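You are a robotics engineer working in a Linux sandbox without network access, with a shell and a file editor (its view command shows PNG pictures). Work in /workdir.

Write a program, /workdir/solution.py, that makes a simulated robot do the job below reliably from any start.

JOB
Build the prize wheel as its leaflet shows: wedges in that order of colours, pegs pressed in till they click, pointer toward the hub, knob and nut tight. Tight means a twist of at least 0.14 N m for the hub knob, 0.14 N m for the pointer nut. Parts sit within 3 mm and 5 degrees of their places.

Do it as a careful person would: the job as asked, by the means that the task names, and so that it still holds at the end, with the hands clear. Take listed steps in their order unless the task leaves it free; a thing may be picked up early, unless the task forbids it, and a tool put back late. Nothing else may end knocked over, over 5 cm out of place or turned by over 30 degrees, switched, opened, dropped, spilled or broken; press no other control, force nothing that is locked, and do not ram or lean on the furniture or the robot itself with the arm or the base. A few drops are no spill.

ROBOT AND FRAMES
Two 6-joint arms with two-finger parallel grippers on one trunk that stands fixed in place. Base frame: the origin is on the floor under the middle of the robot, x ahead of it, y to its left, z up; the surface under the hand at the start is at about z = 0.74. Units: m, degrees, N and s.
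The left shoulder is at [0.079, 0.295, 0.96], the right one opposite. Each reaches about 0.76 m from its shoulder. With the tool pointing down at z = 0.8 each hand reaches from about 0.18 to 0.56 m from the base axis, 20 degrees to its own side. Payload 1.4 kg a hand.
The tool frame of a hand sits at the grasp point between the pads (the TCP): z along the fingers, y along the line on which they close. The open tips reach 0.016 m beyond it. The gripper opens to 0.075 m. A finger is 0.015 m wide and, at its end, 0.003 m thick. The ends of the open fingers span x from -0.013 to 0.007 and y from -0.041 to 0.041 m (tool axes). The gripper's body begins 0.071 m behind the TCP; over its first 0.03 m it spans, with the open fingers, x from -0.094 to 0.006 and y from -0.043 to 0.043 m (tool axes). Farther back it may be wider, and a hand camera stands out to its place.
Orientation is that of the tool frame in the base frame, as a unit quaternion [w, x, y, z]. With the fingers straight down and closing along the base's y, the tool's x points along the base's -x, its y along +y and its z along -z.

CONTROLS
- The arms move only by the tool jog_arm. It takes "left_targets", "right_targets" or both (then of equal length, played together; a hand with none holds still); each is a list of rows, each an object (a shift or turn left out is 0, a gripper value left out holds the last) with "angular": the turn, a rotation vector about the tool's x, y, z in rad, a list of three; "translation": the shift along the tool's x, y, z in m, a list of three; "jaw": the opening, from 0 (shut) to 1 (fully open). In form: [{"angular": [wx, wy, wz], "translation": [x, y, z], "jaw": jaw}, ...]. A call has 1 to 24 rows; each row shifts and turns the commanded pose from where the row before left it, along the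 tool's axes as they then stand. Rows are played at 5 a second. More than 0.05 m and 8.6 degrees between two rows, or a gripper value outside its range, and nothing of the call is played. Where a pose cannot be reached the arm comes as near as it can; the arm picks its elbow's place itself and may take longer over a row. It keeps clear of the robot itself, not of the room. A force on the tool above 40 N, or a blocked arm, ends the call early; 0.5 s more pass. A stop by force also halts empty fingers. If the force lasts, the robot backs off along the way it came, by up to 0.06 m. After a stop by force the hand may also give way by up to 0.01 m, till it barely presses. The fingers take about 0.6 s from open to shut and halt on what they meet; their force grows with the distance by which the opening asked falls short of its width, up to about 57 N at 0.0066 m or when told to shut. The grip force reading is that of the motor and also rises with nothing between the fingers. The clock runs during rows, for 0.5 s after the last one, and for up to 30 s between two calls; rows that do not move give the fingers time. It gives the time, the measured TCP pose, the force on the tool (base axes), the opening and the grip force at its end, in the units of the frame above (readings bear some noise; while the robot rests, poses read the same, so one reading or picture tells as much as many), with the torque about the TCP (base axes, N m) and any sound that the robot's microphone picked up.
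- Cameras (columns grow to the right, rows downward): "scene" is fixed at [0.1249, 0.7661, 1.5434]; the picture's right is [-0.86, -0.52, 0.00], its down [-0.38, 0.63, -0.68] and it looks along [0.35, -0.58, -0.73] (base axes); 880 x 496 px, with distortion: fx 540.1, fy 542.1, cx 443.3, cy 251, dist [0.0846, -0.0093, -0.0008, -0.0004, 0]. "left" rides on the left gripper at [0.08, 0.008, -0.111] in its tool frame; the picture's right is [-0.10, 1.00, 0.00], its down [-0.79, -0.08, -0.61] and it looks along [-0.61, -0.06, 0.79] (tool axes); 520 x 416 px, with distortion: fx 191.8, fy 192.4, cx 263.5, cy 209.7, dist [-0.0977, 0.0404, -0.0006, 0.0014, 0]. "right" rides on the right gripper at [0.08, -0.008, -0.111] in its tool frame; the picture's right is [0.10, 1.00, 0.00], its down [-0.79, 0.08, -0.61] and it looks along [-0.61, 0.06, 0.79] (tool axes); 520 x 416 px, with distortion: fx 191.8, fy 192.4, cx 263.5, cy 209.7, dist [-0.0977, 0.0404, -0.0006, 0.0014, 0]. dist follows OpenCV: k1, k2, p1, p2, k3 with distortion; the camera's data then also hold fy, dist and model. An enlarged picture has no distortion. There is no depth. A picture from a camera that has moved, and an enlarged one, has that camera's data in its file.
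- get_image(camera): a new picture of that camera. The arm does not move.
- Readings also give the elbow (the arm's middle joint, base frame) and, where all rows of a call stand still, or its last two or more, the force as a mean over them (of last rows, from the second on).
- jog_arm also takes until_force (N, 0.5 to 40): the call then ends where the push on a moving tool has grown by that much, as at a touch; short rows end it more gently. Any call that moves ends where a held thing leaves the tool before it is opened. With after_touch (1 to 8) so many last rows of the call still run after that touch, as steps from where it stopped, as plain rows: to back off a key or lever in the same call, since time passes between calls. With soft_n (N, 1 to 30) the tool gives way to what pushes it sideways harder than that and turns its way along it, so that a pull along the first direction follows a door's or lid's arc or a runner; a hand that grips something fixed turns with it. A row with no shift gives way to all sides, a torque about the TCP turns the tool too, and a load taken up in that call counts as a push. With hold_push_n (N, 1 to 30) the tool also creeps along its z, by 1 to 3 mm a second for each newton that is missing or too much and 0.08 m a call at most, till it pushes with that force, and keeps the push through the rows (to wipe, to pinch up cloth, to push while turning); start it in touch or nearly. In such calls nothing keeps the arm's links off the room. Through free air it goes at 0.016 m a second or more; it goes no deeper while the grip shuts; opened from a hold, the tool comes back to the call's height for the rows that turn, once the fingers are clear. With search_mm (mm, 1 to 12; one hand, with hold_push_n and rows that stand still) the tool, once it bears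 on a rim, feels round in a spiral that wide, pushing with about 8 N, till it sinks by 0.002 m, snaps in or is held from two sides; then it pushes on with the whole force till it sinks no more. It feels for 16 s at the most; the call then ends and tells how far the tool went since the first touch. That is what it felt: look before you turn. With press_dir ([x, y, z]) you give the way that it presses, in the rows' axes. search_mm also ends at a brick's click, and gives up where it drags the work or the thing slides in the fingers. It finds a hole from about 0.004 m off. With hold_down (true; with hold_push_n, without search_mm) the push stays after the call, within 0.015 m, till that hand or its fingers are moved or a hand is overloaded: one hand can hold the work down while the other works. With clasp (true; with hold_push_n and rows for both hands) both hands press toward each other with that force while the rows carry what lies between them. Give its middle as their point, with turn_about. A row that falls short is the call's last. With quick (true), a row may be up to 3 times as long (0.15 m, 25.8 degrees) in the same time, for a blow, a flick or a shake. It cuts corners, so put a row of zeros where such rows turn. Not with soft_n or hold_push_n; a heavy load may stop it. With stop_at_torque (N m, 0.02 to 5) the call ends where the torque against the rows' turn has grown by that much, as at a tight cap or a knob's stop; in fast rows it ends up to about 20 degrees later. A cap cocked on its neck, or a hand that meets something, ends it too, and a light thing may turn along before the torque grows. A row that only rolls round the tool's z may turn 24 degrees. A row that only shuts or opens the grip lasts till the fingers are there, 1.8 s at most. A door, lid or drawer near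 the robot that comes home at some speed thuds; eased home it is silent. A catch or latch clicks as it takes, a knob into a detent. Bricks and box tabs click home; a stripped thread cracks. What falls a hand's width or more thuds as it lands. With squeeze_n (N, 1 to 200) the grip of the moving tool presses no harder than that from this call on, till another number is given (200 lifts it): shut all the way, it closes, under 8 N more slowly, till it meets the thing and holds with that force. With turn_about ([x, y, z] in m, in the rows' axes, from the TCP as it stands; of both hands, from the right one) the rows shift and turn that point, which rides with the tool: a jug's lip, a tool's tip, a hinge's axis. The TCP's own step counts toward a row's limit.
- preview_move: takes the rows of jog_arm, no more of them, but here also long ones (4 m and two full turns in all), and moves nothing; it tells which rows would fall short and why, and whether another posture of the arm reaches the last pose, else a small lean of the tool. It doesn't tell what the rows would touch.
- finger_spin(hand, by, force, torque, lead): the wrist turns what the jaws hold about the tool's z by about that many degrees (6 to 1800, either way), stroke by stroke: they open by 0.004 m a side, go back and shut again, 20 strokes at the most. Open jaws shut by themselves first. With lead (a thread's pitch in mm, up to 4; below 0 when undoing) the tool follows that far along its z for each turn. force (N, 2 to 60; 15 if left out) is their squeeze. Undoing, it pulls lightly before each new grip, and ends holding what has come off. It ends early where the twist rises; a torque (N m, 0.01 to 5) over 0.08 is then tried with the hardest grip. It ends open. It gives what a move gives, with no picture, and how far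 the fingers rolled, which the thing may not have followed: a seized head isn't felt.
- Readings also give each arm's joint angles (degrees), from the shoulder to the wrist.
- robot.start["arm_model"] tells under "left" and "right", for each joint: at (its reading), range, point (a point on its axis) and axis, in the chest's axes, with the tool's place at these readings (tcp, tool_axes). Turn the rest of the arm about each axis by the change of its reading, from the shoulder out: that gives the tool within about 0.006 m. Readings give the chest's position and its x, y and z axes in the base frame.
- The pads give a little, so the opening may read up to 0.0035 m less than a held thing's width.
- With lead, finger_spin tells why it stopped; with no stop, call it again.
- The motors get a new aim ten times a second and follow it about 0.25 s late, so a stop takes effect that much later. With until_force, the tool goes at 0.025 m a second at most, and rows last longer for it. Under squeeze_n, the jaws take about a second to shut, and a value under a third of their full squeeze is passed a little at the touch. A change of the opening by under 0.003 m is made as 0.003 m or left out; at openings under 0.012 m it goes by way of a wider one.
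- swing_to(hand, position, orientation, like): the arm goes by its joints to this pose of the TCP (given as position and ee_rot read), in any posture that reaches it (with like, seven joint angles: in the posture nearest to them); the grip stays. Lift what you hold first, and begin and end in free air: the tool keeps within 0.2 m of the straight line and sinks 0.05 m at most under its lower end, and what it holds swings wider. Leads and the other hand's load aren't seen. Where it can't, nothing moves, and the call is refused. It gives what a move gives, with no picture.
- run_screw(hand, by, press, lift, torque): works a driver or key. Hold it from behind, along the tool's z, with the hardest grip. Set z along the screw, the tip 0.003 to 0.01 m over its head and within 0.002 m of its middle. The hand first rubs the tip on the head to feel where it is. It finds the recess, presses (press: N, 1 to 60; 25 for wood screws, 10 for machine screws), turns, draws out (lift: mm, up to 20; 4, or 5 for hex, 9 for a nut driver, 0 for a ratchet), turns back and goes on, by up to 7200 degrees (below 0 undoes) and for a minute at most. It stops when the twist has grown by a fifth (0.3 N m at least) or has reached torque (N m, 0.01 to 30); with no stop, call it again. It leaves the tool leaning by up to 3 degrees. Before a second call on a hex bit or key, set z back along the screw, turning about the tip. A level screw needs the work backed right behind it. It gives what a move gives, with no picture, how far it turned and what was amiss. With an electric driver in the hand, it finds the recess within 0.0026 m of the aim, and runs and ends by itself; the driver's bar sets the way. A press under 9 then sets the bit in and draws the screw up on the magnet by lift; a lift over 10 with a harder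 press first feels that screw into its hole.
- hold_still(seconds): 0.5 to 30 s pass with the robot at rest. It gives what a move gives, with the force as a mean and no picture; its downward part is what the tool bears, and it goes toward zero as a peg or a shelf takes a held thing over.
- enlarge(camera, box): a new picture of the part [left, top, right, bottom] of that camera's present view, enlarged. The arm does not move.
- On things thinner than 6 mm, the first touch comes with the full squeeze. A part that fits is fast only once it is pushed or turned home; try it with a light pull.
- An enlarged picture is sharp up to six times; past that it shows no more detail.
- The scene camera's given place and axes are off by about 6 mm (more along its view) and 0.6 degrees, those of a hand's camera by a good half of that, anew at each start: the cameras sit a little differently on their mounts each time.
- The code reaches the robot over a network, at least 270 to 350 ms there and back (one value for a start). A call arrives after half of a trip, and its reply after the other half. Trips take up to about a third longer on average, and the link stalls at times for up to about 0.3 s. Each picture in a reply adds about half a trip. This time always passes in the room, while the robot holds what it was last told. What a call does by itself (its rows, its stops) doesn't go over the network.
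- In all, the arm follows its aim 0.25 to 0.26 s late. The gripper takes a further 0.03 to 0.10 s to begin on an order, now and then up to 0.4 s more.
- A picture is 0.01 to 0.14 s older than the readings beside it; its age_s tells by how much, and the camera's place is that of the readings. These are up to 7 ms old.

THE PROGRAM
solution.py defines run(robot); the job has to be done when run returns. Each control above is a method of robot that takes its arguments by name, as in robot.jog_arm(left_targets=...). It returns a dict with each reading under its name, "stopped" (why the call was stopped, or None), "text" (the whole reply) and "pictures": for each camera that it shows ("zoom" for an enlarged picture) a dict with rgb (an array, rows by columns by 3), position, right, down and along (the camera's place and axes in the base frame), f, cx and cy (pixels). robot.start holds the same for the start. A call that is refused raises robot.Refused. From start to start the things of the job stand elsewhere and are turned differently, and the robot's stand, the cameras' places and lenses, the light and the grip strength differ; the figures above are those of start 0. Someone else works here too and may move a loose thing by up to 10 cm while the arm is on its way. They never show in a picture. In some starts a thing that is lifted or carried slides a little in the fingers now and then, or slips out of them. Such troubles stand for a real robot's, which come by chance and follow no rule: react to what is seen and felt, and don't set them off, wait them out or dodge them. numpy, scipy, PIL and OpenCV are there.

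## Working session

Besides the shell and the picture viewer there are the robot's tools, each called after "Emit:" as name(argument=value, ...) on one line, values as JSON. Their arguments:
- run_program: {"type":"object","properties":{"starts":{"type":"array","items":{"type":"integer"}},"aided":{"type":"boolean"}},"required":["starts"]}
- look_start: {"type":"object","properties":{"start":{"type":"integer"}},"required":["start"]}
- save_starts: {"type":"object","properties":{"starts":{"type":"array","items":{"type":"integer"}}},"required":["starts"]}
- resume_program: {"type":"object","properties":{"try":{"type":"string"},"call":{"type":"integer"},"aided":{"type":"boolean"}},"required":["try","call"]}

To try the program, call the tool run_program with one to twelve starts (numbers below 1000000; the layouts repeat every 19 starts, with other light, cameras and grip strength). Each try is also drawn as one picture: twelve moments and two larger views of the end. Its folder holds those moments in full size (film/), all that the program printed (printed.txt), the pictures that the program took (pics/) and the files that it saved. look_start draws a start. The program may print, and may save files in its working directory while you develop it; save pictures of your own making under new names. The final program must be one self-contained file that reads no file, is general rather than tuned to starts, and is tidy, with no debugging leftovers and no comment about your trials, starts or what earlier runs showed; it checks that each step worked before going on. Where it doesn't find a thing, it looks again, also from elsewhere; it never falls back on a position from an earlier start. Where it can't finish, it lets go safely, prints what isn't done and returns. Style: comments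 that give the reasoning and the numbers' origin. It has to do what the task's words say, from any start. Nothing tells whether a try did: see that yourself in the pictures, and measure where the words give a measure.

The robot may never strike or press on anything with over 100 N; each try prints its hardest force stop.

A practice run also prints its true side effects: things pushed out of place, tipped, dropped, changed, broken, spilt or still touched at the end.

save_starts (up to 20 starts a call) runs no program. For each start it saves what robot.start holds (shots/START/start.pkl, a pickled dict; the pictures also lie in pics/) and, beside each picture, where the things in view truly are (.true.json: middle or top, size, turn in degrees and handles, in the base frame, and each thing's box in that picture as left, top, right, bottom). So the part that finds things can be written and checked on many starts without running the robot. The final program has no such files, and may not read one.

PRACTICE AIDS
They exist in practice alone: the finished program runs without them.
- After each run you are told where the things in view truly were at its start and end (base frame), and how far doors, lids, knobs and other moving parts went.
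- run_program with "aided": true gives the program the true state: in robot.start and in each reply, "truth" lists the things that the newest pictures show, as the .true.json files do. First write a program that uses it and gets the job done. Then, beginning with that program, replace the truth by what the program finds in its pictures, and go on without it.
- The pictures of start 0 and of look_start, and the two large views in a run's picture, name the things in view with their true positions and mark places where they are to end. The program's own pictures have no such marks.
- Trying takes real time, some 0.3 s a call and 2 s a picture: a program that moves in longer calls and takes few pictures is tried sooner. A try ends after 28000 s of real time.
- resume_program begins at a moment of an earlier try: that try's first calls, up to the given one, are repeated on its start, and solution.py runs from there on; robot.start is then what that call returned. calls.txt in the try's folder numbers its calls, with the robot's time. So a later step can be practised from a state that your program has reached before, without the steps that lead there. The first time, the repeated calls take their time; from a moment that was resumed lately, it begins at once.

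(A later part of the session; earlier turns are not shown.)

Emit:
run_program(starts=[77,78,79,80,81,82,83,84,85,86,87,88], aided=true)

```text
start 77: the program ran to its end; ended at 3087 s after 1352 calls; force stops 0; side effects: none; picture: runs/054_start77/film.png
truly, at the start (base frame, m): wheel stand middle [0.54, -0.081, 0.79], turned -90.0 degrees; thrust bearing middle [0.303, 0.042, 0.746], turned 5.0 degrees; wheel disc middle [0.596, 0.203, 0.756], turned 154.0 degrees; prize wedge middle [0.563, -0.271, 0.746], turned 106.0 degrees; prize wedge middle [0.349, -0.373, 0.746], turned 12.0 degrees; prize wedge middle [0.439, -0.36, 0.746], turned 18.0 degrees; prize wedge middle [0.34, -0.266, 0.746], turned -167.0 degrees; prize wedge middle [0.536, -0.399, 0.746], turned -113.0 degrees; prize wedge middle [0.429, -0.255, 0.746], turned -175.0 degrees; hub collar middle [0.355, -0.189, 0.745], turned 147.0 degrees; pointer post middle [0.388, -0.066, 0.77], turned 37.0 degrees; pointer middle [0.429, 0.139, 0.745], turned -164.0 degrees; wheel peg middle [0.327, -0.04, 0.747], turned 144.0 degrees; wheel peg middle [0.557, 0.063, 0.747], turned 164.0 degrees; wheel peg middle [0.414, 0.249, 0.747], turned 85.0 degrees; wheel peg middle [0.4, -0.167, 0.747], turned 159.0 degrees
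truly, at the end (base frame, m): wheel stand middle [0.43, -0.103, 0.79], turned -87.0 degrees; wheel disc middle [0.429, -0.077, 0.789], turned -29.0 degrees; prize wedge middle [0.43, -0.132, 0.791], turned -89.0 degrees; prize wedge middle [0.477, -0.104, 0.791], turned -29.0 degrees; prize wedge middle [0.476, -0.049, 0.791], turned 31.0 degrees; prize wedge middle [0.428, -0.022, 0.791], turned 91.0 degrees; prize wedge middle [0.381, -0.051, 0.791], turned 151.0 degrees; prize wedge middle [0.382, -0.105, 0.791], turned -149.0 degrees; hub collar middle [0.429, -0.077, 0.81], turned -108.0 degrees; pointer post middle [0.434, -0.18, 0.791], turned 12.0 degrees; pointer middle [0.432, -0.159, 0.826], turned -88.0 degrees; wheel peg middle [0.483, -0.107, 0.795], turned 74.0 degrees; wheel peg middle [0.375, -0.047, 0.795], turned -46.0 degrees; wheel peg middle [0.376, -0.109, 0.795], turned -70.0 degrees; wheel peg middle [0.43, -0.139, 0.795], turned 47.0 degrees; wheel peg middle [0.428, -0.015, 0.795], turned 16.0 degrees
Mishap: the pointer is not where it was.
The prize wheel is built.

start 78: the program ran to its end; ended at 3425 s after 1483 calls; force stops 0; side effects: none; picture: runs/054_start78/film.png
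truly, at the start (base frame, m): wheel stand middle [0.59, 0.069, 0.79], turned -90.0 degrees; thrust bearing middle [0.48, 0.167, 0.746], turned 168.0 degrees; wheel disc middle [0.669, 0.304, 0.756], turned -95.0 degrees; prize wedge middle [0.613, -0.101, 0.746], turned 124.0 degrees; prize wedge middle [0.386, -0.237, 0.746], turned -22.0 degrees; prize wedge middle [0.532, -0.228, 0.746], turned -74.0 degrees; prize wedge middle [0.388, -0.131, 0.746], turned -75.0 degrees; prize wedge middle [0.655, -0.214, 0.746], turned 27.0 degrees; prize wedge middle [0.448, 0.038, 0.746], turned -88.0 degrees; hub collar middle [0.401, 0.096, 0.745], turned -2.0 degrees; pointer post middle [0.423, -0.058, 0.77], turned -167.0 degrees; pointer middle [0.509, 0.362, 0.745], turned -165.0 degrees; wheel peg middle [0.446, 0.553, 0.747], turned 62.0 degrees; wheel peg middle [0.497, 0.493, 0.747], turned 109.0 degrees; wheel peg middle [0.733, 0.168, 0.747], turned -63.0 degrees; wheel peg middle [0.547, 0.299, 0.747], turned 83.0 degrees
truly, at the end (base frame, m): wheel stand middle [0.425, -0.05, 0.79], turned -87.0 degrees; thrust bearing middle [0.423, -0.024, 0.767], turned 138.0 degrees; wheel disc middle [0.424, -0.023, 0.789], turned -88.0 degrees; prize wedge middle [0.426, -0.078, 0.791], turned -88.0 degrees; prize wedge middle [0.472, -0.049, 0.791], turned -28.0 degrees; prize wedge middle [0.47, 0.006, 0.791], turned 32.0 degrees; prize wedge middle [0.421, 0.033, 0.791], turned 92.0 degrees; prize wedge middle [0.375, 0.002, 0.791], turned 152.0 degrees; prize wedge middle [0.378, -0.052, 0.791], turned -148.0 degrees; hub collar middle [0.424, -0.023, 0.81], turned 30.0 degrees; pointer post middle [0.429, -0.126, 0.791], turned -156.0 degrees; pointer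 middle [0.428, -0.106, 0.826], turned -88.0 degrees; wheel peg middle [0.369, 0.006, 0.795], turned -169.0 degrees; wheel peg middle [0.371, -0.056, 0.795], turned 178.0 degrees; wheel peg middle [0.476, 0.01, 0.795], turned 154.0 degrees; wheel peg middle [0.421, 0.039, 0.795], turned 166.0 degrees
The prize wheel is built.

start 79: the program ran to its end; ended at 3278 s after 1406 calls; force stops 0; side effects: none; picture: runs/054_start79/film.png
truly, at the start (base frame, m): wheel stand middle [0.559, -0.034, 0.79], turned -89.0 degrees; thrust bearing middle [0.681, 0.072, 0.746], turned -123.0 degrees; wheel disc middle [0.559, 0.238, 0.756], turned 23.0 degrees; prize wedge middle [0.556, -0.193, 0.746], turned -171.0 degrees; prize wedge middle [0.319, -0.358, 0.746], turned 40.0 degrees; prize wedge middle [0.471, -0.286, 0.746], turned 179.0 degrees; prize wedge middle [0.328, -0.247, 0.746], turned -135.0 degrees; prize wedge middle [0.584, -0.324, 0.746], turned -154.0 degrees; prize wedge middle [0.373, -0.085, 0.746], turned -177.0 degrees; hub collar middle [0.602, 0.101, 0.745], turned 141.0 degrees; pointer post middle [0.487, -0.216, 0.77], turned 158.0 degrees; pointer middle [0.371, 0.367, 0.745], turned -90.0 degrees; wheel peg middle [0.423, 0.021, 0.747], turned -75.0 degrees; wheel peg middle [0.418, 0.208, 0.747], turned 36.0 degrees; wheel peg middle [0.455, 0.016, 0.747], turned -75.0 degrees; wheel peg middle [0.43, 0.101, 0.747], turned -147.0 degrees
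truly, at the end (base frame, m): wheel stand middle [0.404, -0.074, 0.79], turned -87.0 degrees; thrust bearing middle [0.402, -0.048, 0.767], turned -126.0 degrees; wheel disc middle [0.402, -0.047, 0.789], turned 153.0 degrees; prize wedge middle [0.404, -0.103, 0.791], turned -87.0 degrees; prize wedge middle [0.451, -0.073, 0.791], turned -27.0 degrees; prize wedge middle [0.448, -0.018, 0.791], turned 33.0 degrees; prize wedge middle [0.4, 0.007, 0.791], turned 93.0 degrees; prize wedge middle [0.353, -0.022, 0.791], turned 153.0 degrees; prize wedge middle [0.356, -0.077, 0.791], turned -147.0 degrees; hub collar middle [0.402, -0.048, 0.81], turned 112.0 degrees; pointer post middle [0.407, -0.15, 0.791], turned -171.0 degrees; pointer middle [0.406, -0.13, 0.826], turned -88.0 degrees; wheel peg middle [0.405, -0.109, 0.795], turned 23.0 degrees; wheel peg middle [0.35, -0.081, 0.795], turned -89.0 degrees; wheel peg middle [0.4, 0.014, 0.795], turned 75.0 degrees; wheel peg middle [0.347, -0.019, 0.795], turned -118.0 degrees
Mishap: the peg 5 is not where it was.
Mishap: the stand is not where it was.
Mishap: the peg 5 is not where it was.
The prize wheel is built.

start 80: the program ran to its end; ended at 2986 s after 1317 calls; force stops 0; side effects: none; picture: runs/054_start80/film.png
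truly, at the start (base frame, m): wheel stand middle [0.605, 0.057, 0.79], turned -85.0 degrees; thrust bearing middle [0.465, 0.01, 0.746], turned -13.0 degrees; wheel disc middle [0.621, 0.339, 0.756], turned -1.0 degrees; prize wedge middle [0.596, -0.14, 0.746], turned -18.0 degrees; prize wedge middle [0.379, -0.238, 0.746], turned 88.0 degrees; prize wedge middle [0.495, -0.23, 0.746], turned -173.0 degrees; prize wedge middle [0.395, -0.138, 0.746], turned -20.0 degrees; prize wedge middle [0.629, -0.24, 0.746], turned -121.0 degrees; prize wedge middle [0.495, -0.129, 0.746], turned -1.0 degrees; hub collar middle [0.472, 0.383, 0.745], turned 142.0 degrees; pointer post middle [0.451, 0.06, 0.77], turned -120.0 degrees; pointer middle [0.491, 0.265, 0.745], turned 70.0 degrees; wheel peg middle [0.571, 0.46, 0.747], turned -166.0 degrees; wheel peg middle [0.413, 0.124, 0.747], turned -137.0 degrees; wheel peg middle [0.594, 0.211, 0.747], turned -171.0 degrees; wheel peg middle [0.548, 0.193, 0.747], turned -161.0 degrees
truly, at the end (base frame, m): wheel stand middle [0.42, 0.015, 0.79], turned -85.0 degrees; thrust bearing middle [0.417, 0.041, 0.767], turned -85.0 degrees; wheel disc middle [0.417, 0.041, 0.789], turned 155.0 degrees; prize wedge middle [0.422, -0.013, 0.791], turned -85.0 degrees; prize wedge middle [0.466, 0.018, 0.791], turned -25.0 degrees; prize wedge middle [0.462, 0.072, 0.791], turned 35.0 degrees; prize wedge middle [0.412, 0.095, 0.791], turned 95.0 degrees; prize wedge middle [0.367, 0.064, 0.791], turned 155.0 degrees; prize wedge middle [0.372, 0.009, 0.791], turned -145.0 degrees; hub collar middle [0.417, 0.041, 0.81], turned 74.0 degrees; pointer post middle [0.427, -0.062, 0.791], turned -156.0 degrees; pointer middle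 [0.425, -0.041, 0.826], turned -86.0 degrees; wheel peg middle [0.36, 0.067, 0.795], turned 13.0 degrees; wheel peg middle [0.473, 0.015, 0.795], turned 42.0 degrees; wheel peg middle [0.422, -0.021, 0.795], turned -61.0 degrees; wheel peg middle [0.467, 0.077, 0.795], turned -3.0 degrees
The prize wheel is built.

start 81: the program ran to its end; ended at 3043 s after 1360 calls; force stops 0; side effects: none; picture: runs/054_start81/film.png
truly, at the start (base frame, m): wheel stand middle [0.64, -0.081, 0.79], turned -90.0 degrees; thrust bearing middle [0.531, 0.0, 0.746], turned -94.0 degrees; wheel disc middle [0.658, 0.14, 0.756], turned 106.0 degrees; prize wedge middle [0.682, -0.263, 0.746], turned -69.0 degrees; prize wedge middle [0.47, -0.378, 0.746], turned 171.0 degrees; prize wedge middle [0.604, -0.372, 0.746], turned -173.0 degrees; prize wedge middle [0.411, -0.273, 0.746], turned 34.0 degrees; prize wedge middle [0.689, -0.364, 0.746], turned 86.0 degrees; prize wedge middle [0.582, -0.244, 0.746], turned 178.0 degrees; hub collar middle [0.513, -0.131, 0.745], turned 37.0 degrees; pointer post middle [0.561, 0.327, 0.77], turned -81.0 degrees; pointer middle [0.496, 0.291, 0.745], turned 76.0 degrees; wheel peg middle [0.44, 0.328, 0.747], turned 126.0 degrees; wheel peg middle [0.48, -0.012, 0.747], turned 172.0 degrees; wheel peg middle [0.516, 0.095, 0.747], turned 40.0 degrees; wheel peg middle [0.539, -0.057, 0.747], turned -180.0 degrees
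truly, at the end (base frame, m): wheel stand middle [0.46, -0.124, 0.79], turned -91.0 degrees; thrust bearing middle [0.461, -0.098, 0.767], turned -113.0 degrees; wheel disc middle [0.461, -0.098, 0.789], turned 29.0 degrees; prize wedge middle [0.46, -0.153, 0.791], turned -91.0 degrees; prize wedge middle [0.508, -0.127, 0.791], turned -31.0 degrees; prize wedge middle [0.509, -0.072, 0.791], turned 29.0 degrees; prize wedge middle [0.462, -0.043, 0.791], turned 88.0 degrees; prize wedge middle [0.414, -0.07, 0.791], turned 149.0 degrees; prize wedge middle [0.413, -0.125, 0.791], turned -151.0 degrees; hub collar middle [0.461, -0.098, 0.81], turned 47.0 degrees; pointer post middle [0.459, -0.201, 0.791], turned -99.0 degrees; pointer middle [0.46, -0.18, 0.826], turned -92.0 degrees; wheel peg middle [0.407, -0.128, 0.795], turned 101.0 degrees; wheel peg middle [0.46, -0.16, 0.795], turned 69.0 degrees; wheel peg middle [0.514, -0.13, 0.795], turned 63.0 degrees; wheel peg middle [0.408, -0.066, 0.795], turned -137.0 degrees
Mishap: the fingers did not close on the peg 5.
The prize wheel is built.

start 82: the program ran to its end; ended at 3210 s after 1386 calls; force stops 0; side effects: none; picture: runs/054_start82/film.png
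truly, at the start (base frame, m): wheel stand middle [0.54, 0.019, 0.79], turned -90.0 degrees; thrust bearing middle [0.422, -0.026, 0.746], turned 65.0 degrees; wheel disc middle [0.599, 0.372, 0.756], turned 118.0 degrees; prize wedge middle [0.623, -0.134, 0.746], turned 176.0 degrees; prize wedge middle [0.375, -0.274, 0.746], turned -171.0 degrees; prize wedge middle [0.496, -0.263, 0.746], turned -170.0 degrees; prize wedge middle [0.392, -0.134, 0.746], turned 174.0 degrees; prize wedge middle [0.591, -0.267, 0.746], turned 59.0 degrees; prize wedge middle [0.526, -0.154, 0.746], turned 172.0 degrees; hub collar middle [0.433, 0.04, 0.745], turned 31.0 degrees; pointer post middle [0.631, 0.101, 0.77], turned -177.0 degrees; pointer middle [0.44, 0.248, 0.745], turned 154.0 degrees; wheel peg middle [0.328, 0.084, 0.747], turned 104.0 degrees; wheel peg middle [0.463, 0.165, 0.747], turned 172.0 degrees; wheel peg middle [0.637, 0.183, 0.747], turned -159.0 degrees; wheel peg middle [0.353, 0.011, 0.747], turned -129.0 degrees
truly, at the end (base frame, m): wheel stand middle [0.381, -0.08, 0.79], turned -90.0 degrees; thrust bearing middle [0.381, -0.054, 0.767], turned 11.0 degrees; wheel disc middle [0.381, -0.054, 0.789], turned -31.0 degrees; prize wedge middle [0.38, -0.109, 0.791], turned -91.0 degrees; prize wedge middle [0.428, -0.082, 0.791], turned -31.0 degrees; prize wedge middle [0.428, -0.027, 0.791], turned 29.0 degrees; prize wedge middle [0.381, 0.001, 0.791], turned 89.0 degrees; prize wedge middle [0.333, -0.026, 0.791], turned 150.0 degrees; prize wedge middle [0.332, -0.081, 0.791], turned -151.0 degrees; hub collar middle [0.381, -0.054, 0.81], turned 1.0 degrees; pointer post middle [0.38, -0.157, 0.791], turned 139.0 degrees; pointer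 middle [0.38, -0.137, 0.826], turned -92.0 degrees; wheel peg middle [0.327, -0.084, 0.795], turned -4.0 degrees; wheel peg middle [0.434, -0.085, 0.795], turned -37.0 degrees; wheel peg middle [0.38, -0.116, 0.795], turned -8.0 degrees; wheel peg middle [0.435, -0.023, 0.795], turned 53.0 degrees
The prize wheel is built.

start 83: the program ran to its end; ended at 3199 s after 1367 calls; force stops 0; side effects: none; picture: runs/054_start83/film.png
truly, at the start (base frame, m): wheel stand middle [0.562, -0.034, 0.79], turned -95.0 degrees; thrust bearing middle [0.328, -0.053, 0.746], turned 117.0 degrees; wheel disc middle [0.6, 0.289, 0.756], turned 12.0 degrees; prize wedge middle [0.594, -0.234, 0.746], turned -76.0 degrees; prize wedge middle [0.376, -0.319, 0.746], turned 178.0 degrees; prize wedge middle [0.466, -0.336, 0.746], turned 122.0 degrees; prize wedge middle [0.396, -0.204, 0.746], turned 166.0 degrees; prize wedge middle [0.582, -0.336, 0.746], turned 19.0 degrees; prize wedge middle [0.479, -0.22, 0.746], turned 170.0 degrees; hub collar middle [0.304, 0.098, 0.745], turned 153.0 degrees; pointer post middle [0.425, -0.054, 0.77], turned 55.0 degrees; pointer middle [0.406, 0.142, 0.745], turned -83.0 degrees; wheel peg middle [0.317, 0.015, 0.747], turned -70.0 degrees; wheel peg middle [0.307, 0.171, 0.747], turned 163.0 degrees; wheel peg middle [0.419, 0.266, 0.747], turned -160.0 degrees; wheel peg middle [0.471, 0.294, 0.747], turned 162.0 degrees
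truly, at the end (base frame, m): wheel stand middle [0.433, -0.063, 0.79], turned -93.0 degrees; wheel disc middle [0.434, -0.036, 0.789], turned -153.0 degrees; prize wedge middle [0.431, -0.091, 0.791], turned -93.0 degrees; prize wedge middle [0.48, -0.066, 0.791], turned -33.0 degrees; prize wedge middle [0.483, -0.012, 0.791], turned 27.0 degrees; prize wedge middle [0.437, 0.019, 0.791], turned 87.0 degrees; prize wedge middle [0.388, -0.006, 0.791], turned 147.0 degrees; prize wedge middle [0.385, -0.061, 0.791], turned -153.0 degrees; hub collar middle [0.434, -0.037, 0.81], turned 45.0 degrees; pointer post middle [0.429, -0.139, 0.791], turned 15.0 degrees; pointer middle [0.431, -0.119, 0.826], turned -94.0 degrees; wheel peg middle [0.438, 0.026, 0.795], turned 127.0 degrees; wheel peg middle [0.379, -0.064, 0.795], turned -151.0 degrees; wheel peg middle [0.431, -0.098, 0.795], turned 15.0 degrees; wheel peg middle [0.486, -0.07, 0.795], turned 6.0 degrees; wheel peg middle [0.49, -0.008, 0.795], turned 141.0 degrees
The prize wheel is built.

start 84: the program ran to its end; ended at 3231 s after 1433 calls; force stops 0; side effects: none; picture: runs/054_start84/film.png
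truly, at the start (base frame, m): wheel stand middle [0.63, -0.036, 0.79], turned -89.0 degrees; thrust bearing middle [0.416, -0.073, 0.746], turned 168.0 degrees; wheel disc middle [0.66, 0.227, 0.756], turned 127.0 degrees; prize wedge middle [0.715, -0.208, 0.746], turned 176.0 degrees; prize wedge middle [0.468, -0.297, 0.746], turned 176.0 degrees; prize wedge middle [0.559, -0.347, 0.746], turned -41.0 degrees; prize wedge middle [0.445, -0.18, 0.746], turned -178.0 degrees; prize wedge middle [0.667, -0.34, 0.746], turned -173.0 degrees; prize wedge middle [0.575, -0.23, 0.746], turned 17.0 degrees; hub collar middle [0.524, -0.13, 0.745], turned -5.0 degrees; pointer post middle [0.507, 0.312, 0.77], turned 154.0 degrees; pointer middle [0.485, 0.015, 0.745], turned -15.0 degrees; wheel peg middle [0.544, 0.434, 0.747], turned -171.0 degrees; wheel peg middle [0.507, 0.067, 0.747], turned 170.0 degrees; wheel peg middle [0.479, -0.078, 0.747], turned -164.0 degrees; wheel peg middle [0.478, 0.356, 0.747], turned 72.0 degrees
truly, at the end (base frame, m): wheel stand middle [0.462, -0.149, 0.79], turned -82.0 degrees; thrust bearing middle [0.459, -0.124, 0.767], turned 154.0 degrees; wheel disc middle [0.459, -0.123, 0.789], turned 157.0 degrees; prize wedge middle [0.465, -0.178, 0.791], turned -83.0 degrees; prize wedge middle [0.509, -0.145, 0.791], turned -23.0 degrees; prize wedge middle [0.502, -0.091, 0.791], turned 37.0 degrees; prize wedge middle [0.452, -0.069, 0.791], turned 97.0 degrees; prize wedge middle [0.407, -0.102, 0.791], turned 157.0 degrees; prize wedge middle [0.414, -0.157, 0.791], turned -143.0 degrees; hub collar middle [0.458, -0.124, 0.81], turned 15.0 degrees; pointer post middle [0.473, -0.225, 0.791], turned 116.0 degrees;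 pointer middle [0.47, -0.205, 0.826], turned -83.0 degrees; wheel peg middle [0.508, -0.086, 0.795], turned 163.0 degrees; wheel peg middle [0.401, -0.099, 0.795], turned 150.0 degrees; wheel peg middle [0.466, -0.185, 0.795], turned -95.0 degrees; wheel peg middle [0.516, -0.148, 0.795], turned 120.0 degrees
Mishap: the right arm was stopped at 841 s: stopped in row 10 (right hand): the held thing left the tool; the commanded pose is now the measured one.
The prize wheel is built.

start 85: the program ran to its end; ended at 3575 s after 1407 calls; force stops 0; side effects: none; picture: runs/054_start85/film.png
truly, at the start (base frame, m): wheel stand middle [0.64, -0.081, 0.79], turned -90.0 degrees; thrust bearing middle [0.737, -0.155, 0.746], turned 175.0 degrees; wheel disc middle [0.691, 0.161, 0.756], turned 62.0 degrees; prize wedge middle [0.666, -0.261, 0.746], turned -170.0 degrees; prize wedge middle [0.474, -0.348, 0.746], turned 4.0 degrees; prize wedge middle [0.583, -0.374, 0.746], turned 165.0 degrees; prize wedge middle [0.489, -0.23, 0.746], turned 58.0 degrees; prize wedge middle [0.677, -0.386, 0.746], turned 179.0 degrees; prize wedge middle [0.581, -0.258, 0.746], turned -179.0 degrees; hub collar middle [0.408, -0.219, 0.745], turned 104.0 degrees; pointer post middle [0.437, -0.075, 0.77], turned 151.0 degrees; pointer middle [0.519, 0.091, 0.745], turned -94.0 degrees; wheel peg middle [0.424, 0.283, 0.747], turned 160.0 degrees; wheel peg middle [0.495, -0.076, 0.747], turned -67.0 degrees; wheel peg middle [0.489, 0.216, 0.747], turned 24.0 degrees; wheel peg middle [0.533, 0.176, 0.747], turned 152.0 degrees
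truly, at the end (base frame, m): wheel stand middle [0.46, -0.144, 0.79], turned -89.0 degrees; wheel disc middle [0.46, -0.117, 0.789], turned 51.0 degrees; prize wedge middle [0.494, -0.074, 0.791], turned 51.0 degrees; prize wedge middle [0.44, -0.066, 0.791], turned 111.0 degrees; prize wedge middle [0.405, -0.109, 0.791], turned 171.0 degrees; prize wedge middle [0.426, -0.16, 0.791], turned -129.0 degrees; prize wedge middle [0.48, -0.168, 0.791], turned -69.0 degrees; prize wedge middle [0.514, -0.126, 0.791], turned -9.0 degrees; hub collar middle [0.522, -0.301, 0.745], turned 102.0 degrees; pointer post middle [0.455, -0.282, 0.77], turned 140.0 degrees; pointer middle [0.519, 0.091, 0.745], turned -94.0 degrees; wheel peg middle [0.421, -0.166, 0.795], turned 134.0 degrees; wheel peg middle [0.437, -0.06, 0.795], turned -131.0 degrees; wheel peg middle [0.482, -0.175, 0.795], turned 81.0 degrees; wheel peg middle [0.498, -0.069, 0.795], turned 75.0 degrees; wheel peg middle [0.398, -0.108, 0.795], turned 179.0 degrees
Mishap: the fingers did not close on the peg 6.
Mishap: the peg 6 is not where it was.
Mishap: no hand can move the peg 6 as it has to.
Mishap: the peg 6 is nowhere to be seen.
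Mishap: no hand can move the peg 6 as it has to.
Mishap: no hand can move the peg 6 as it has to.
Mishap: the peg 6 is nowhere to be seen.
Mishap: no hand can move the peg 6 as it has to.
Mishap: the peg 6 is nowhere to be seen.
Mishap: the peg 6 is nowhere to be seen.
Mishap: the peg 6 is nowhere to be seen.
Not done: peg 6, collar, knob, post, pointer, nut

start 86: the program ran to its end; ended at 3017 s after 1313 calls; force stops 0; side effects: none; picture: runs/054_start86/film.png
truly, at the start (base frame, m): wheel stand middle [0.629, 0.036, 0.79], turned -95.0 degrees; thrust bearing middle [0.372, -0.001, 0.746], turned -28.0 degrees; wheel disc middle [0.617, 0.313, 0.756], turned -88.0 degrees; prize wedge middle [0.634, -0.192, 0.746], turned -95.0 degrees; prize wedge middle [0.406, -0.257, 0.746], turned -165.0 degrees; prize wedge middle [0.556, -0.306, 0.746], turned 18.0 degrees; prize wedge middle [0.449, -0.053, 0.746], turned -24.0 degrees; prize wedge middle [0.652, -0.285, 0.746], turned -26.0 degrees; prize wedge middle [0.448, -0.154, 0.746], turned -76.0 degrees; hub collar middle [0.519, -0.032, 0.745], turned -157.0 degrees; pointer post middle [0.502, 0.284, 0.77], turned 72.0 degrees; pointer middle [0.473, 0.454, 0.745], turned 23.0 degrees; wheel peg middle [0.435, 0.017, 0.747], turned 89.0 degrees; wheel peg middle [0.455, 0.302, 0.747], turned 23.0 degrees; wheel peg middle [0.498, 0.235, 0.747], turned 163.0 degrees; wheel peg middle [0.401, 0.404, 0.747], turned 125.0 degrees
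truly, at the end (base frame, m): wheel stand middle [0.412, -0.004, 0.79], turned -90.0 degrees; thrust bearing middle [0.412, 0.022, 0.767], turned -19.0 degrees; wheel disc middle [0.412, 0.022, 0.789], turned 150.0 degrees; prize wedge middle [0.412, -0.033, 0.791], turned -90.0 degrees; prize wedge middle [0.459, -0.005, 0.791], turned -30.0 degrees; prize wedge middle [0.459, 0.05, 0.791], turned 30.0 degrees; prize wedge middle [0.412, 0.077, 0.791], turned 90.0 degrees; prize wedge middle [0.364, 0.05, 0.791], turned 150.0 degrees; prize wedge middle [0.364, -0.005, 0.791], turned -150.0 degrees; hub collar middle [0.412, 0.022, 0.81], turned -172.0 degrees; pointer post middle [0.413, -0.081, 0.791], turned 24.0 degrees; pointer middle [0.412, -0.061, 0.826], turned -90.0 degrees; wheel peg middle [0.465, -0.009, 0.795], turned 54.0 degrees; wheel peg middle [0.412, 0.084, 0.795], turned 76.0 degrees; wheel peg middle [0.465, 0.053, 0.795], turned -36.0 degrees; wheel peg middle [0.358, 0.053, 0.795], turned 39.0 degrees
The prize wheel is built.

start 87: the program ran to its end; ended at 3269 s after 1402 calls; force stops 0; side effects: none; picture: runs/054_start87/film.png
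truly, at the start (base frame, m): wheel stand middle [0.54, 0.019, 0.79], turned -90.0 degrees; thrust bearing middle [0.358, -0.038, 0.746], turned 42.0 degrees; wheel disc middle [0.605, 0.283, 0.756], turned -118.0 degrees; prize wedge middle [0.565, -0.156, 0.746], turned 86.0 degrees; prize wedge middle [0.368, -0.253, 0.746], turned -89.0 degrees; prize wedge middle [0.462, -0.273, 0.746], turned 87.0 degrees; prize wedge middle [0.362, -0.162, 0.746], turned 28.0 degrees; prize wedge middle [0.61, -0.287, 0.746], turned -93.0 degrees; prize wedge middle [0.471, -0.183, 0.746], turned 158.0 degrees; hub collar middle [0.38, 0.031, 0.745], turned 137.0 degrees; pointer post middle [0.629, -0.01, 0.77], turned 79.0 degrees; pointer middle [0.375, 0.458, 0.745], turned 75.0 degrees; wheel peg middle [0.432, 0.128, 0.747], turned -177.0 degrees; wheel peg middle [0.376, 0.122, 0.762], turned -78.0 degrees; wheel peg middle [0.661, 0.125, 0.747], turned -97.0 degrees; wheel peg middle [0.415, -0.05, 0.747], turned -125.0 degrees
truly, at the end (base frame, m): wheel stand middle [0.383, -0.082, 0.79], turned -91.0 degrees; thrust bearing middle [0.383, -0.056, 0.767], turned 20.0 degrees; wheel disc middle [0.383, -0.056, 0.789], turned 88.0 degrees; prize wedge middle [0.381, -0.111, 0.791], turned -92.0 degrees; prize wedge middle [0.43, -0.085, 0.791], turned -32.0 degrees; prize wedge middle [0.432, -0.03, 0.791], turned 28.0 degrees; prize wedge middle [0.385, -0.001, 0.791], turned 88.0 degrees; prize wedge middle [0.337, -0.027, 0.791], turned 148.0 degrees; prize wedge middle [0.335, -0.082, 0.791], turned -152.0 degrees; hub collar middle [0.383, -0.056, 0.81], turned 109.0 degrees; pointer post middle [0.381, -0.159, 0.791], turned 74.0 degrees; pointer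 middle [0.382, -0.139, 0.826], turned -93.0 degrees; wheel peg middle [0.381, -0.118, 0.795], turned 3.0 degrees; wheel peg middle [0.438, -0.027, 0.795], turned -171.0 degrees; wheel peg middle [0.33, -0.023, 0.795], turned 105.0 degrees; wheel peg middle [0.385, 0.006, 0.795], turned 129.0 degrees
The prize wheel is built.

start 88: the program ran to its end; ended at 3025 s after 1341 calls; force stops 0; side effects: none; picture: runs/054_start88/film.png
truly, at the start (base frame, m): wheel stand middle [0.541, -0.02, 0.79], turned -84.0 degrees; thrust bearing middle [0.309, -0.269, 0.746], turned 50.0 degrees; wheel disc middle [0.514, 0.2, 0.756], turned -160.0 degrees; prize wedge middle [0.579, -0.185, 0.746], turned 44.0 degrees; prize wedge middle [0.377, -0.32, 0.746], turned 177.0 degrees; prize wedge middle [0.49, -0.346, 0.746], turned 67.0 degrees; prize wedge middle [0.41, -0.155, 0.746], turned -177.0 degrees; prize wedge middle [0.589, -0.299, 0.746], turned 179.0 degrees; prize wedge middle [0.471, -0.245, 0.746], turned 96.0 degrees; hub collar middle [0.354, -0.013, 0.745], turned -143.0 degrees; pointer post middle [0.66, 0.163, 0.77], turned 171.0 degrees; pointer middle [0.423, 0.401, 0.745], turned -18.0 degrees; wheel peg middle [0.39, 0.337, 0.747], turned 97.0 degrees; wheel peg middle [0.42, 0.256, 0.747], turned 148.0 degrees; wheel peg middle [0.321, 0.235, 0.747], turned 44.0 degrees; wheel peg middle [0.432, -0.015, 0.747], turned -129.0 degrees
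truly, at the end (base frame, m): wheel stand middle [0.4, -0.082, 0.79], turned -81.0 degrees; wheel disc middle [0.396, -0.056, 0.789], turned -142.0 degrees; prize wedge middle [0.404, -0.11, 0.791], turned -82.0 degrees; prize wedge middle [0.447, -0.076, 0.791], turned -22.0 degrees; prize wedge middle [0.439, -0.022, 0.791], turned 38.0 degrees; prize wedge middle [0.387, -0.001, 0.791], turned 98.0 degrees; prize wedge middle [0.344, -0.035, 0.791], turned 158.0 degrees; prize wedge middle [0.353, -0.09, 0.791], turned -142.0 degrees; hub collar middle [0.396, -0.056, 0.81], turned -169.0 degrees; pointer post middle [0.412, -0.157, 0.791], turned 134.0 degrees; pointer middle [0.409, -0.137, 0.826], turned -82.0 degrees; wheel peg middle [0.405, -0.117, 0.795], turned 151.0 degrees; wheel peg middle [0.445, -0.017, 0.795], turned -33.0 degrees; wheel peg middle [0.454, -0.079, 0.795], turned 95.0 degrees; wheel peg middle [0.338, -0.033, 0.795], turned -99.0 degrees; wheel peg middle [0.387, 0.006, 0.795], turned -137.0 degrees
The prize wheel is built.
```

```bash
cd /workdir; grep -n "TROUBLE\|found peg 6" runs/054_start85/log.txt | cut -c1-220 | head -40; cat dev/f.sh; cat dev/g.sh
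```

```text
29:#55 ~ found peg 6 0.50 [721.8 -122.5 8.0] 0
1073:#712 TROUBLE the fingers did not close on the peg 6
1081:#718 TROUBLE the peg 6 is not where it was
1096:#739 found peg 6 0.79 [744.1 -113.6 5.7] 0
1099:#739 TROUBLE no hand can move the peg 6 as it has to
1197:#856 TROUBLE the peg 6 is nowhere to be seen
1251:#908 found peg 6 0.59 [776.3 -53.8 4.2] 0
1254:#908 TROUBLE no hand can move the peg 6 as it has to
1259:#914 found peg 6 0.68 [744.6 -122.9 7.4] 0
1262:#914 TROUBLE no hand can move the peg 6 as it has to
1333:#1015 TROUBLE the peg 6 is nowhere to be seen
1379:#1056 found peg 6 0.43 [754.0 -117.0 7.1] 0
1382:#1056 TROUBLE no hand can move the peg 6 as it has to
1457:#1164 TROUBLE the peg 6 is nowhere to be seen
1557:#1283 TROUBLE the peg 6 is nowhere to be seen
1657:#1402 TROUBLE the peg 6 is nowhere to be seen
awk -F'[# ]' -v a=$2 -v b=$3 '!/^#/ || ($2>=a && $2<=b)' /workdir/runs/$1*/log.txt | grep -v "change in\|glide\|travel\|~ settle\|TEXT\|HEARD/STOP None\|turn costs${4:+\|$4}" | sed 's/ merit 0.00//; s/ trim.*//; s/; the commanded.*//' | cut -c1-${W:-150}
grep -v "~ \|CHECKPOINT\|settle\|lower\|change in\|HEARD\|reach \|travel\|relocate\|SITE\|turn costs" /workdir/runs/$1/log.txt | sed 's/ merit 0.00//; s/ cost / /; s/ width.*//; s/\(stand\|disc\|wedge\|peg\|pointer\)([^)]*)//g' | grep -v " T *$" | awk -v a=$2 -v b=${3:-9999} '{k=substr($1,2)+0} k>=a && k<=b' | cut -c1-${W:-110}
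```

View /workdir/runs/054_start85/film.png

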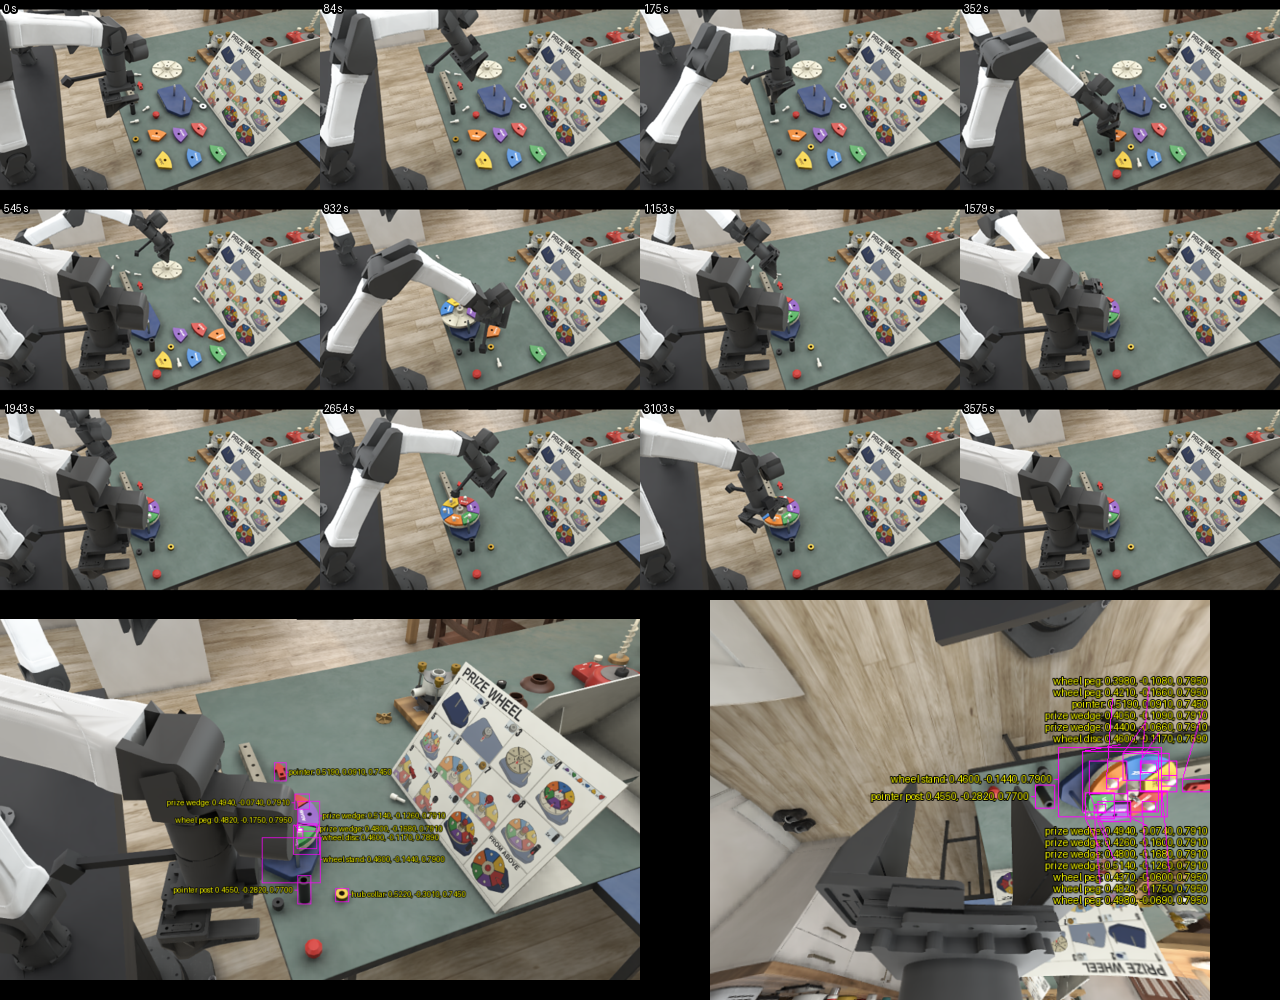

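```bash
cd /workdir; W=200 bash dev/f.sh 054_start85 690 742; sed -n 1,45p runs/054_start85/log.txt | cut -c1-160; tail -30 runs/054_start85/printed.txt | cut -c1-200
```

```text
#690 spot peg 3 q 0.96 merit 0.91 [-0.5 -0.9 -0.0] [0.2 -0.8 0.1]
#692 settle [-1.4 -0.5 -2.2]
#693 settle [1.1 0.4 -1.0]
#694 reach peg 3 [-0.4 0.1 1.3]
#695 gap 12.30 of 14.00
#695 lean [-1.4 0.0 0.0] [-0.2 0.5 -0.0] foot [-0.7 -0.6 9.3]
#696 T disc(460,-118,49 y51 t2) wedge(405,-109,52 y171 t2) wedge(479,-168,50 y-69 t2) wedge(514,-126,51 y-9 t2) peg(437,-60,57 y0 t2) peg(482,-175,59 y0 t2)
#696 push 6 [-1.2 0.3 5.8] 10.90
#697 T peg(482,-175,53 y0 t2)
#697 HEARD/STOP snap None
#697 push 14 [-1.9 0.2 -1.9] 15.50
#698 T disc(460,-117,49 y51 t0) wedge(405,-109,51 y171 t0) wedge(480,-168,51 y-69 t0) wedge(514,-125,51 y-9 t0) peg(437,-60,54 y0 t0) peg(482,-175,55 y0 t2) peg(498,-69,54 y0 t0)
#701 sight disc q 0.60 [-0.1 -0.0 0.5] [0.2 -0.1 -0.0]
#702 spot peg 3 q 0.97 merit 0.93 [-0.6 -0.7 -0.2] [-0.4 -0.6 1.8]
#702 CHECKPOINT
#702 PLAN peg 6 right cost 15.95 final False tilt 50.00 width 37.00 span 37.00
#705 spot peg 6 q 0.83 merit 0.72 [0.0 0.0 -0.4] [1.2 -0.7 0.7]
#707 settle [-0.4 -0.4 -2.1]
#708 reach peg 6 [1.0 -0.0 4.9]
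#709 settle [3.8 1.3 7.9]
#710 settle [-1.8 -0.3 -3.2]
#711 settle [-0.8 0.1 -0.2]
#712 gap 0.00 of 37.00
#712 TROUBLE the fingers did not close on the peg 6
#715 CHECKPOINT
#715 PLAN peg 6 right cost 17.56 final False tilt 50.00 width 37.00 span 37.00
#718 spot peg 6 q 0.25 merit 0.13 [-0.0 -0.0 -2.4] [4.6 -3.2 0.5]
#718 TROUBLE the peg 6 is not where it was
#721 CHECKPOINT
#739 found peg 6 0.79 [744.1 -113.6 5.7] 0
#739 CHECKPOINT
#739 TROUBLE no hand can move the peg 6 as it has to
#742 CHECKPOINT
#0 CHECKPOINT
#1 ~ T stand(640,-81,50 y-90 t0) bearing(737,-155,6 y0 t0) disc(691,161,16 y62 t0) wedge(666,-261,6 y-170 t0) wedge(474,-348,6 y4 t0) wedge(583,-374,6 y165 t0) 
#55 calibrated 0.24
#55 ~ found stand 0.65 [626.3 -53.1 -3.0] 0
#55 ~ found disc 0.65 [676.5 162.0 -3.4] 0
#55 ~ found red wedge 0.81 [644.2 -259.6 -3.4] 0
#55 ~ found yellow wedge 0.69 [465.7 -345.1 -0.6] 0
#55 ~ found blue wedge 0.72 [561.2 -369.4 -1.8] 0
#55 ~ found orange wedge 0.66 [478.4 -221.7 -1.1] 0
#55 ~ found green wedge 0.73 [653.7 -383.7 -3.6] 0
#55 ~ found purple wedge 0.76 [558.7 -256.1 -2.4] 0
#55 ~ found stand 0.64 [626.5 -53.2 -0.1] 0
#55 ~ found disc 0.65 [677.0 162.0 -0.1] 0
#55 ~ found red wedge 0.81 [644.6 -259.8 -0.3] 0
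#55 ~ found yellow wedge 0.68 [465.6 -345.1 0.3] 0
#55 ~ found blue wedge 0.71 [561.2 -369.4 0.3] 0
#55 ~ found orange wedge 0.61 [478.8 -221.8 -0.5] 0
#55 ~ found green wedge 0.74 [654.0 -383.9 -0.4] 0
#55 ~ found purple wedge 0.69 [558.7 -256.2 -0.3] 0
#55 ~ found pointer 0.69 [502.5 72.3 0.5] 0
#55 ~ found post 0.62 [422.5 -73.2 -0.2] 0
#55 ~ found knob 0.74 [508.2 -131.6 -0.7] 0
#55 ~ found bearing 0.54 [721.7 -153.0 -0.6] 0
#55 ~ found peg 1 0.74 [417.3 301.7 7.2] 0
#55 ~ found peg 2 0.73 [534.3 169.1 7.8] 0
#55 ~ found peg 3 0.63 [467.2 234.0 7.7] 0
#55 ~ found peg 4 0.62 [462.9 -80.8 8.0] 0
#55 ~ found peg 5 0.61 [394.7 -125.0 7.8] 0
#55 ~ found peg 6 0.50 [721.8 -122.5 8.0] 0
#55 ~ found nut 0.65 [387.6 -280.5 0.1] 0
#55 ~ found collar 0.62 [393.1 -216.6 -0.0] 0
#55 CHECKPOINT
#55 SITE [446.5 -113.2 -0.2] ['orange wedge', 'peg 4', 'peg 5', 'collar', 'knob', 'post']
#55 PLAN collar right cost 3.12 final False tilt 0.00 width 24.00 span 24.00
#55 ~ travel right ease 2 floor 0.04
#57 ~ settle [0.3 -0.3 -0.5] trim [0.1 -0.1 -0.1] [-0.2 0.2 0.5]
#58 spot collar q 0.70 merit 0.65 [0.0 -0.2 2.4] [1.1 0.2 -1.5]
#59 ~   glide [0.0 1.0 1.0 -1.0 -1.0 -1.0] [0.0 -0.0 -0.3 -0.0 0.1 -0.3]
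#60 settle [-1.5 -0.0 -0.5] trim [0.1 -0.3 0.0] [1.0 0.2 0.9]
#61 ~   glide [0.0 1.0 0.8 -1.0 0.1 -0.3] [0.0 -0.1 0.2 -0.2 0.0 -0.1]
#61 reach collar [0.6 0.3 0.3]
#62 gap 22.40 of 24.00
#62 draw in 24.00 [90.0 0.0 40.0]
#63 ~ T collar(499,-214,48 y0 t1)
#63 ~ travel right ease 2 floor 0.06
Mishap: the fingers did not close on the peg 6.
Mishap: the peg 6 is not where it was.
Mishap: no hand can move the peg 6 as it has to.
Mishap: the peg 6 is nowhere to be seen.
Mishap: no hand can move the peg 6 as it has to.
Mishap: no hand can move the peg 6 as it has to.
Mishap: the peg 6 is nowhere to be seen.
Mishap: no hand can move the peg 6 as it has to.
Mishap: the peg 6 is nowhere to be seen.
Mishap: the peg 6 is nowhere to be seen.
Mishap: the peg 6 is nowhere to be seen.
Not done: peg 6, collar, knob, post, pointer, nut
```

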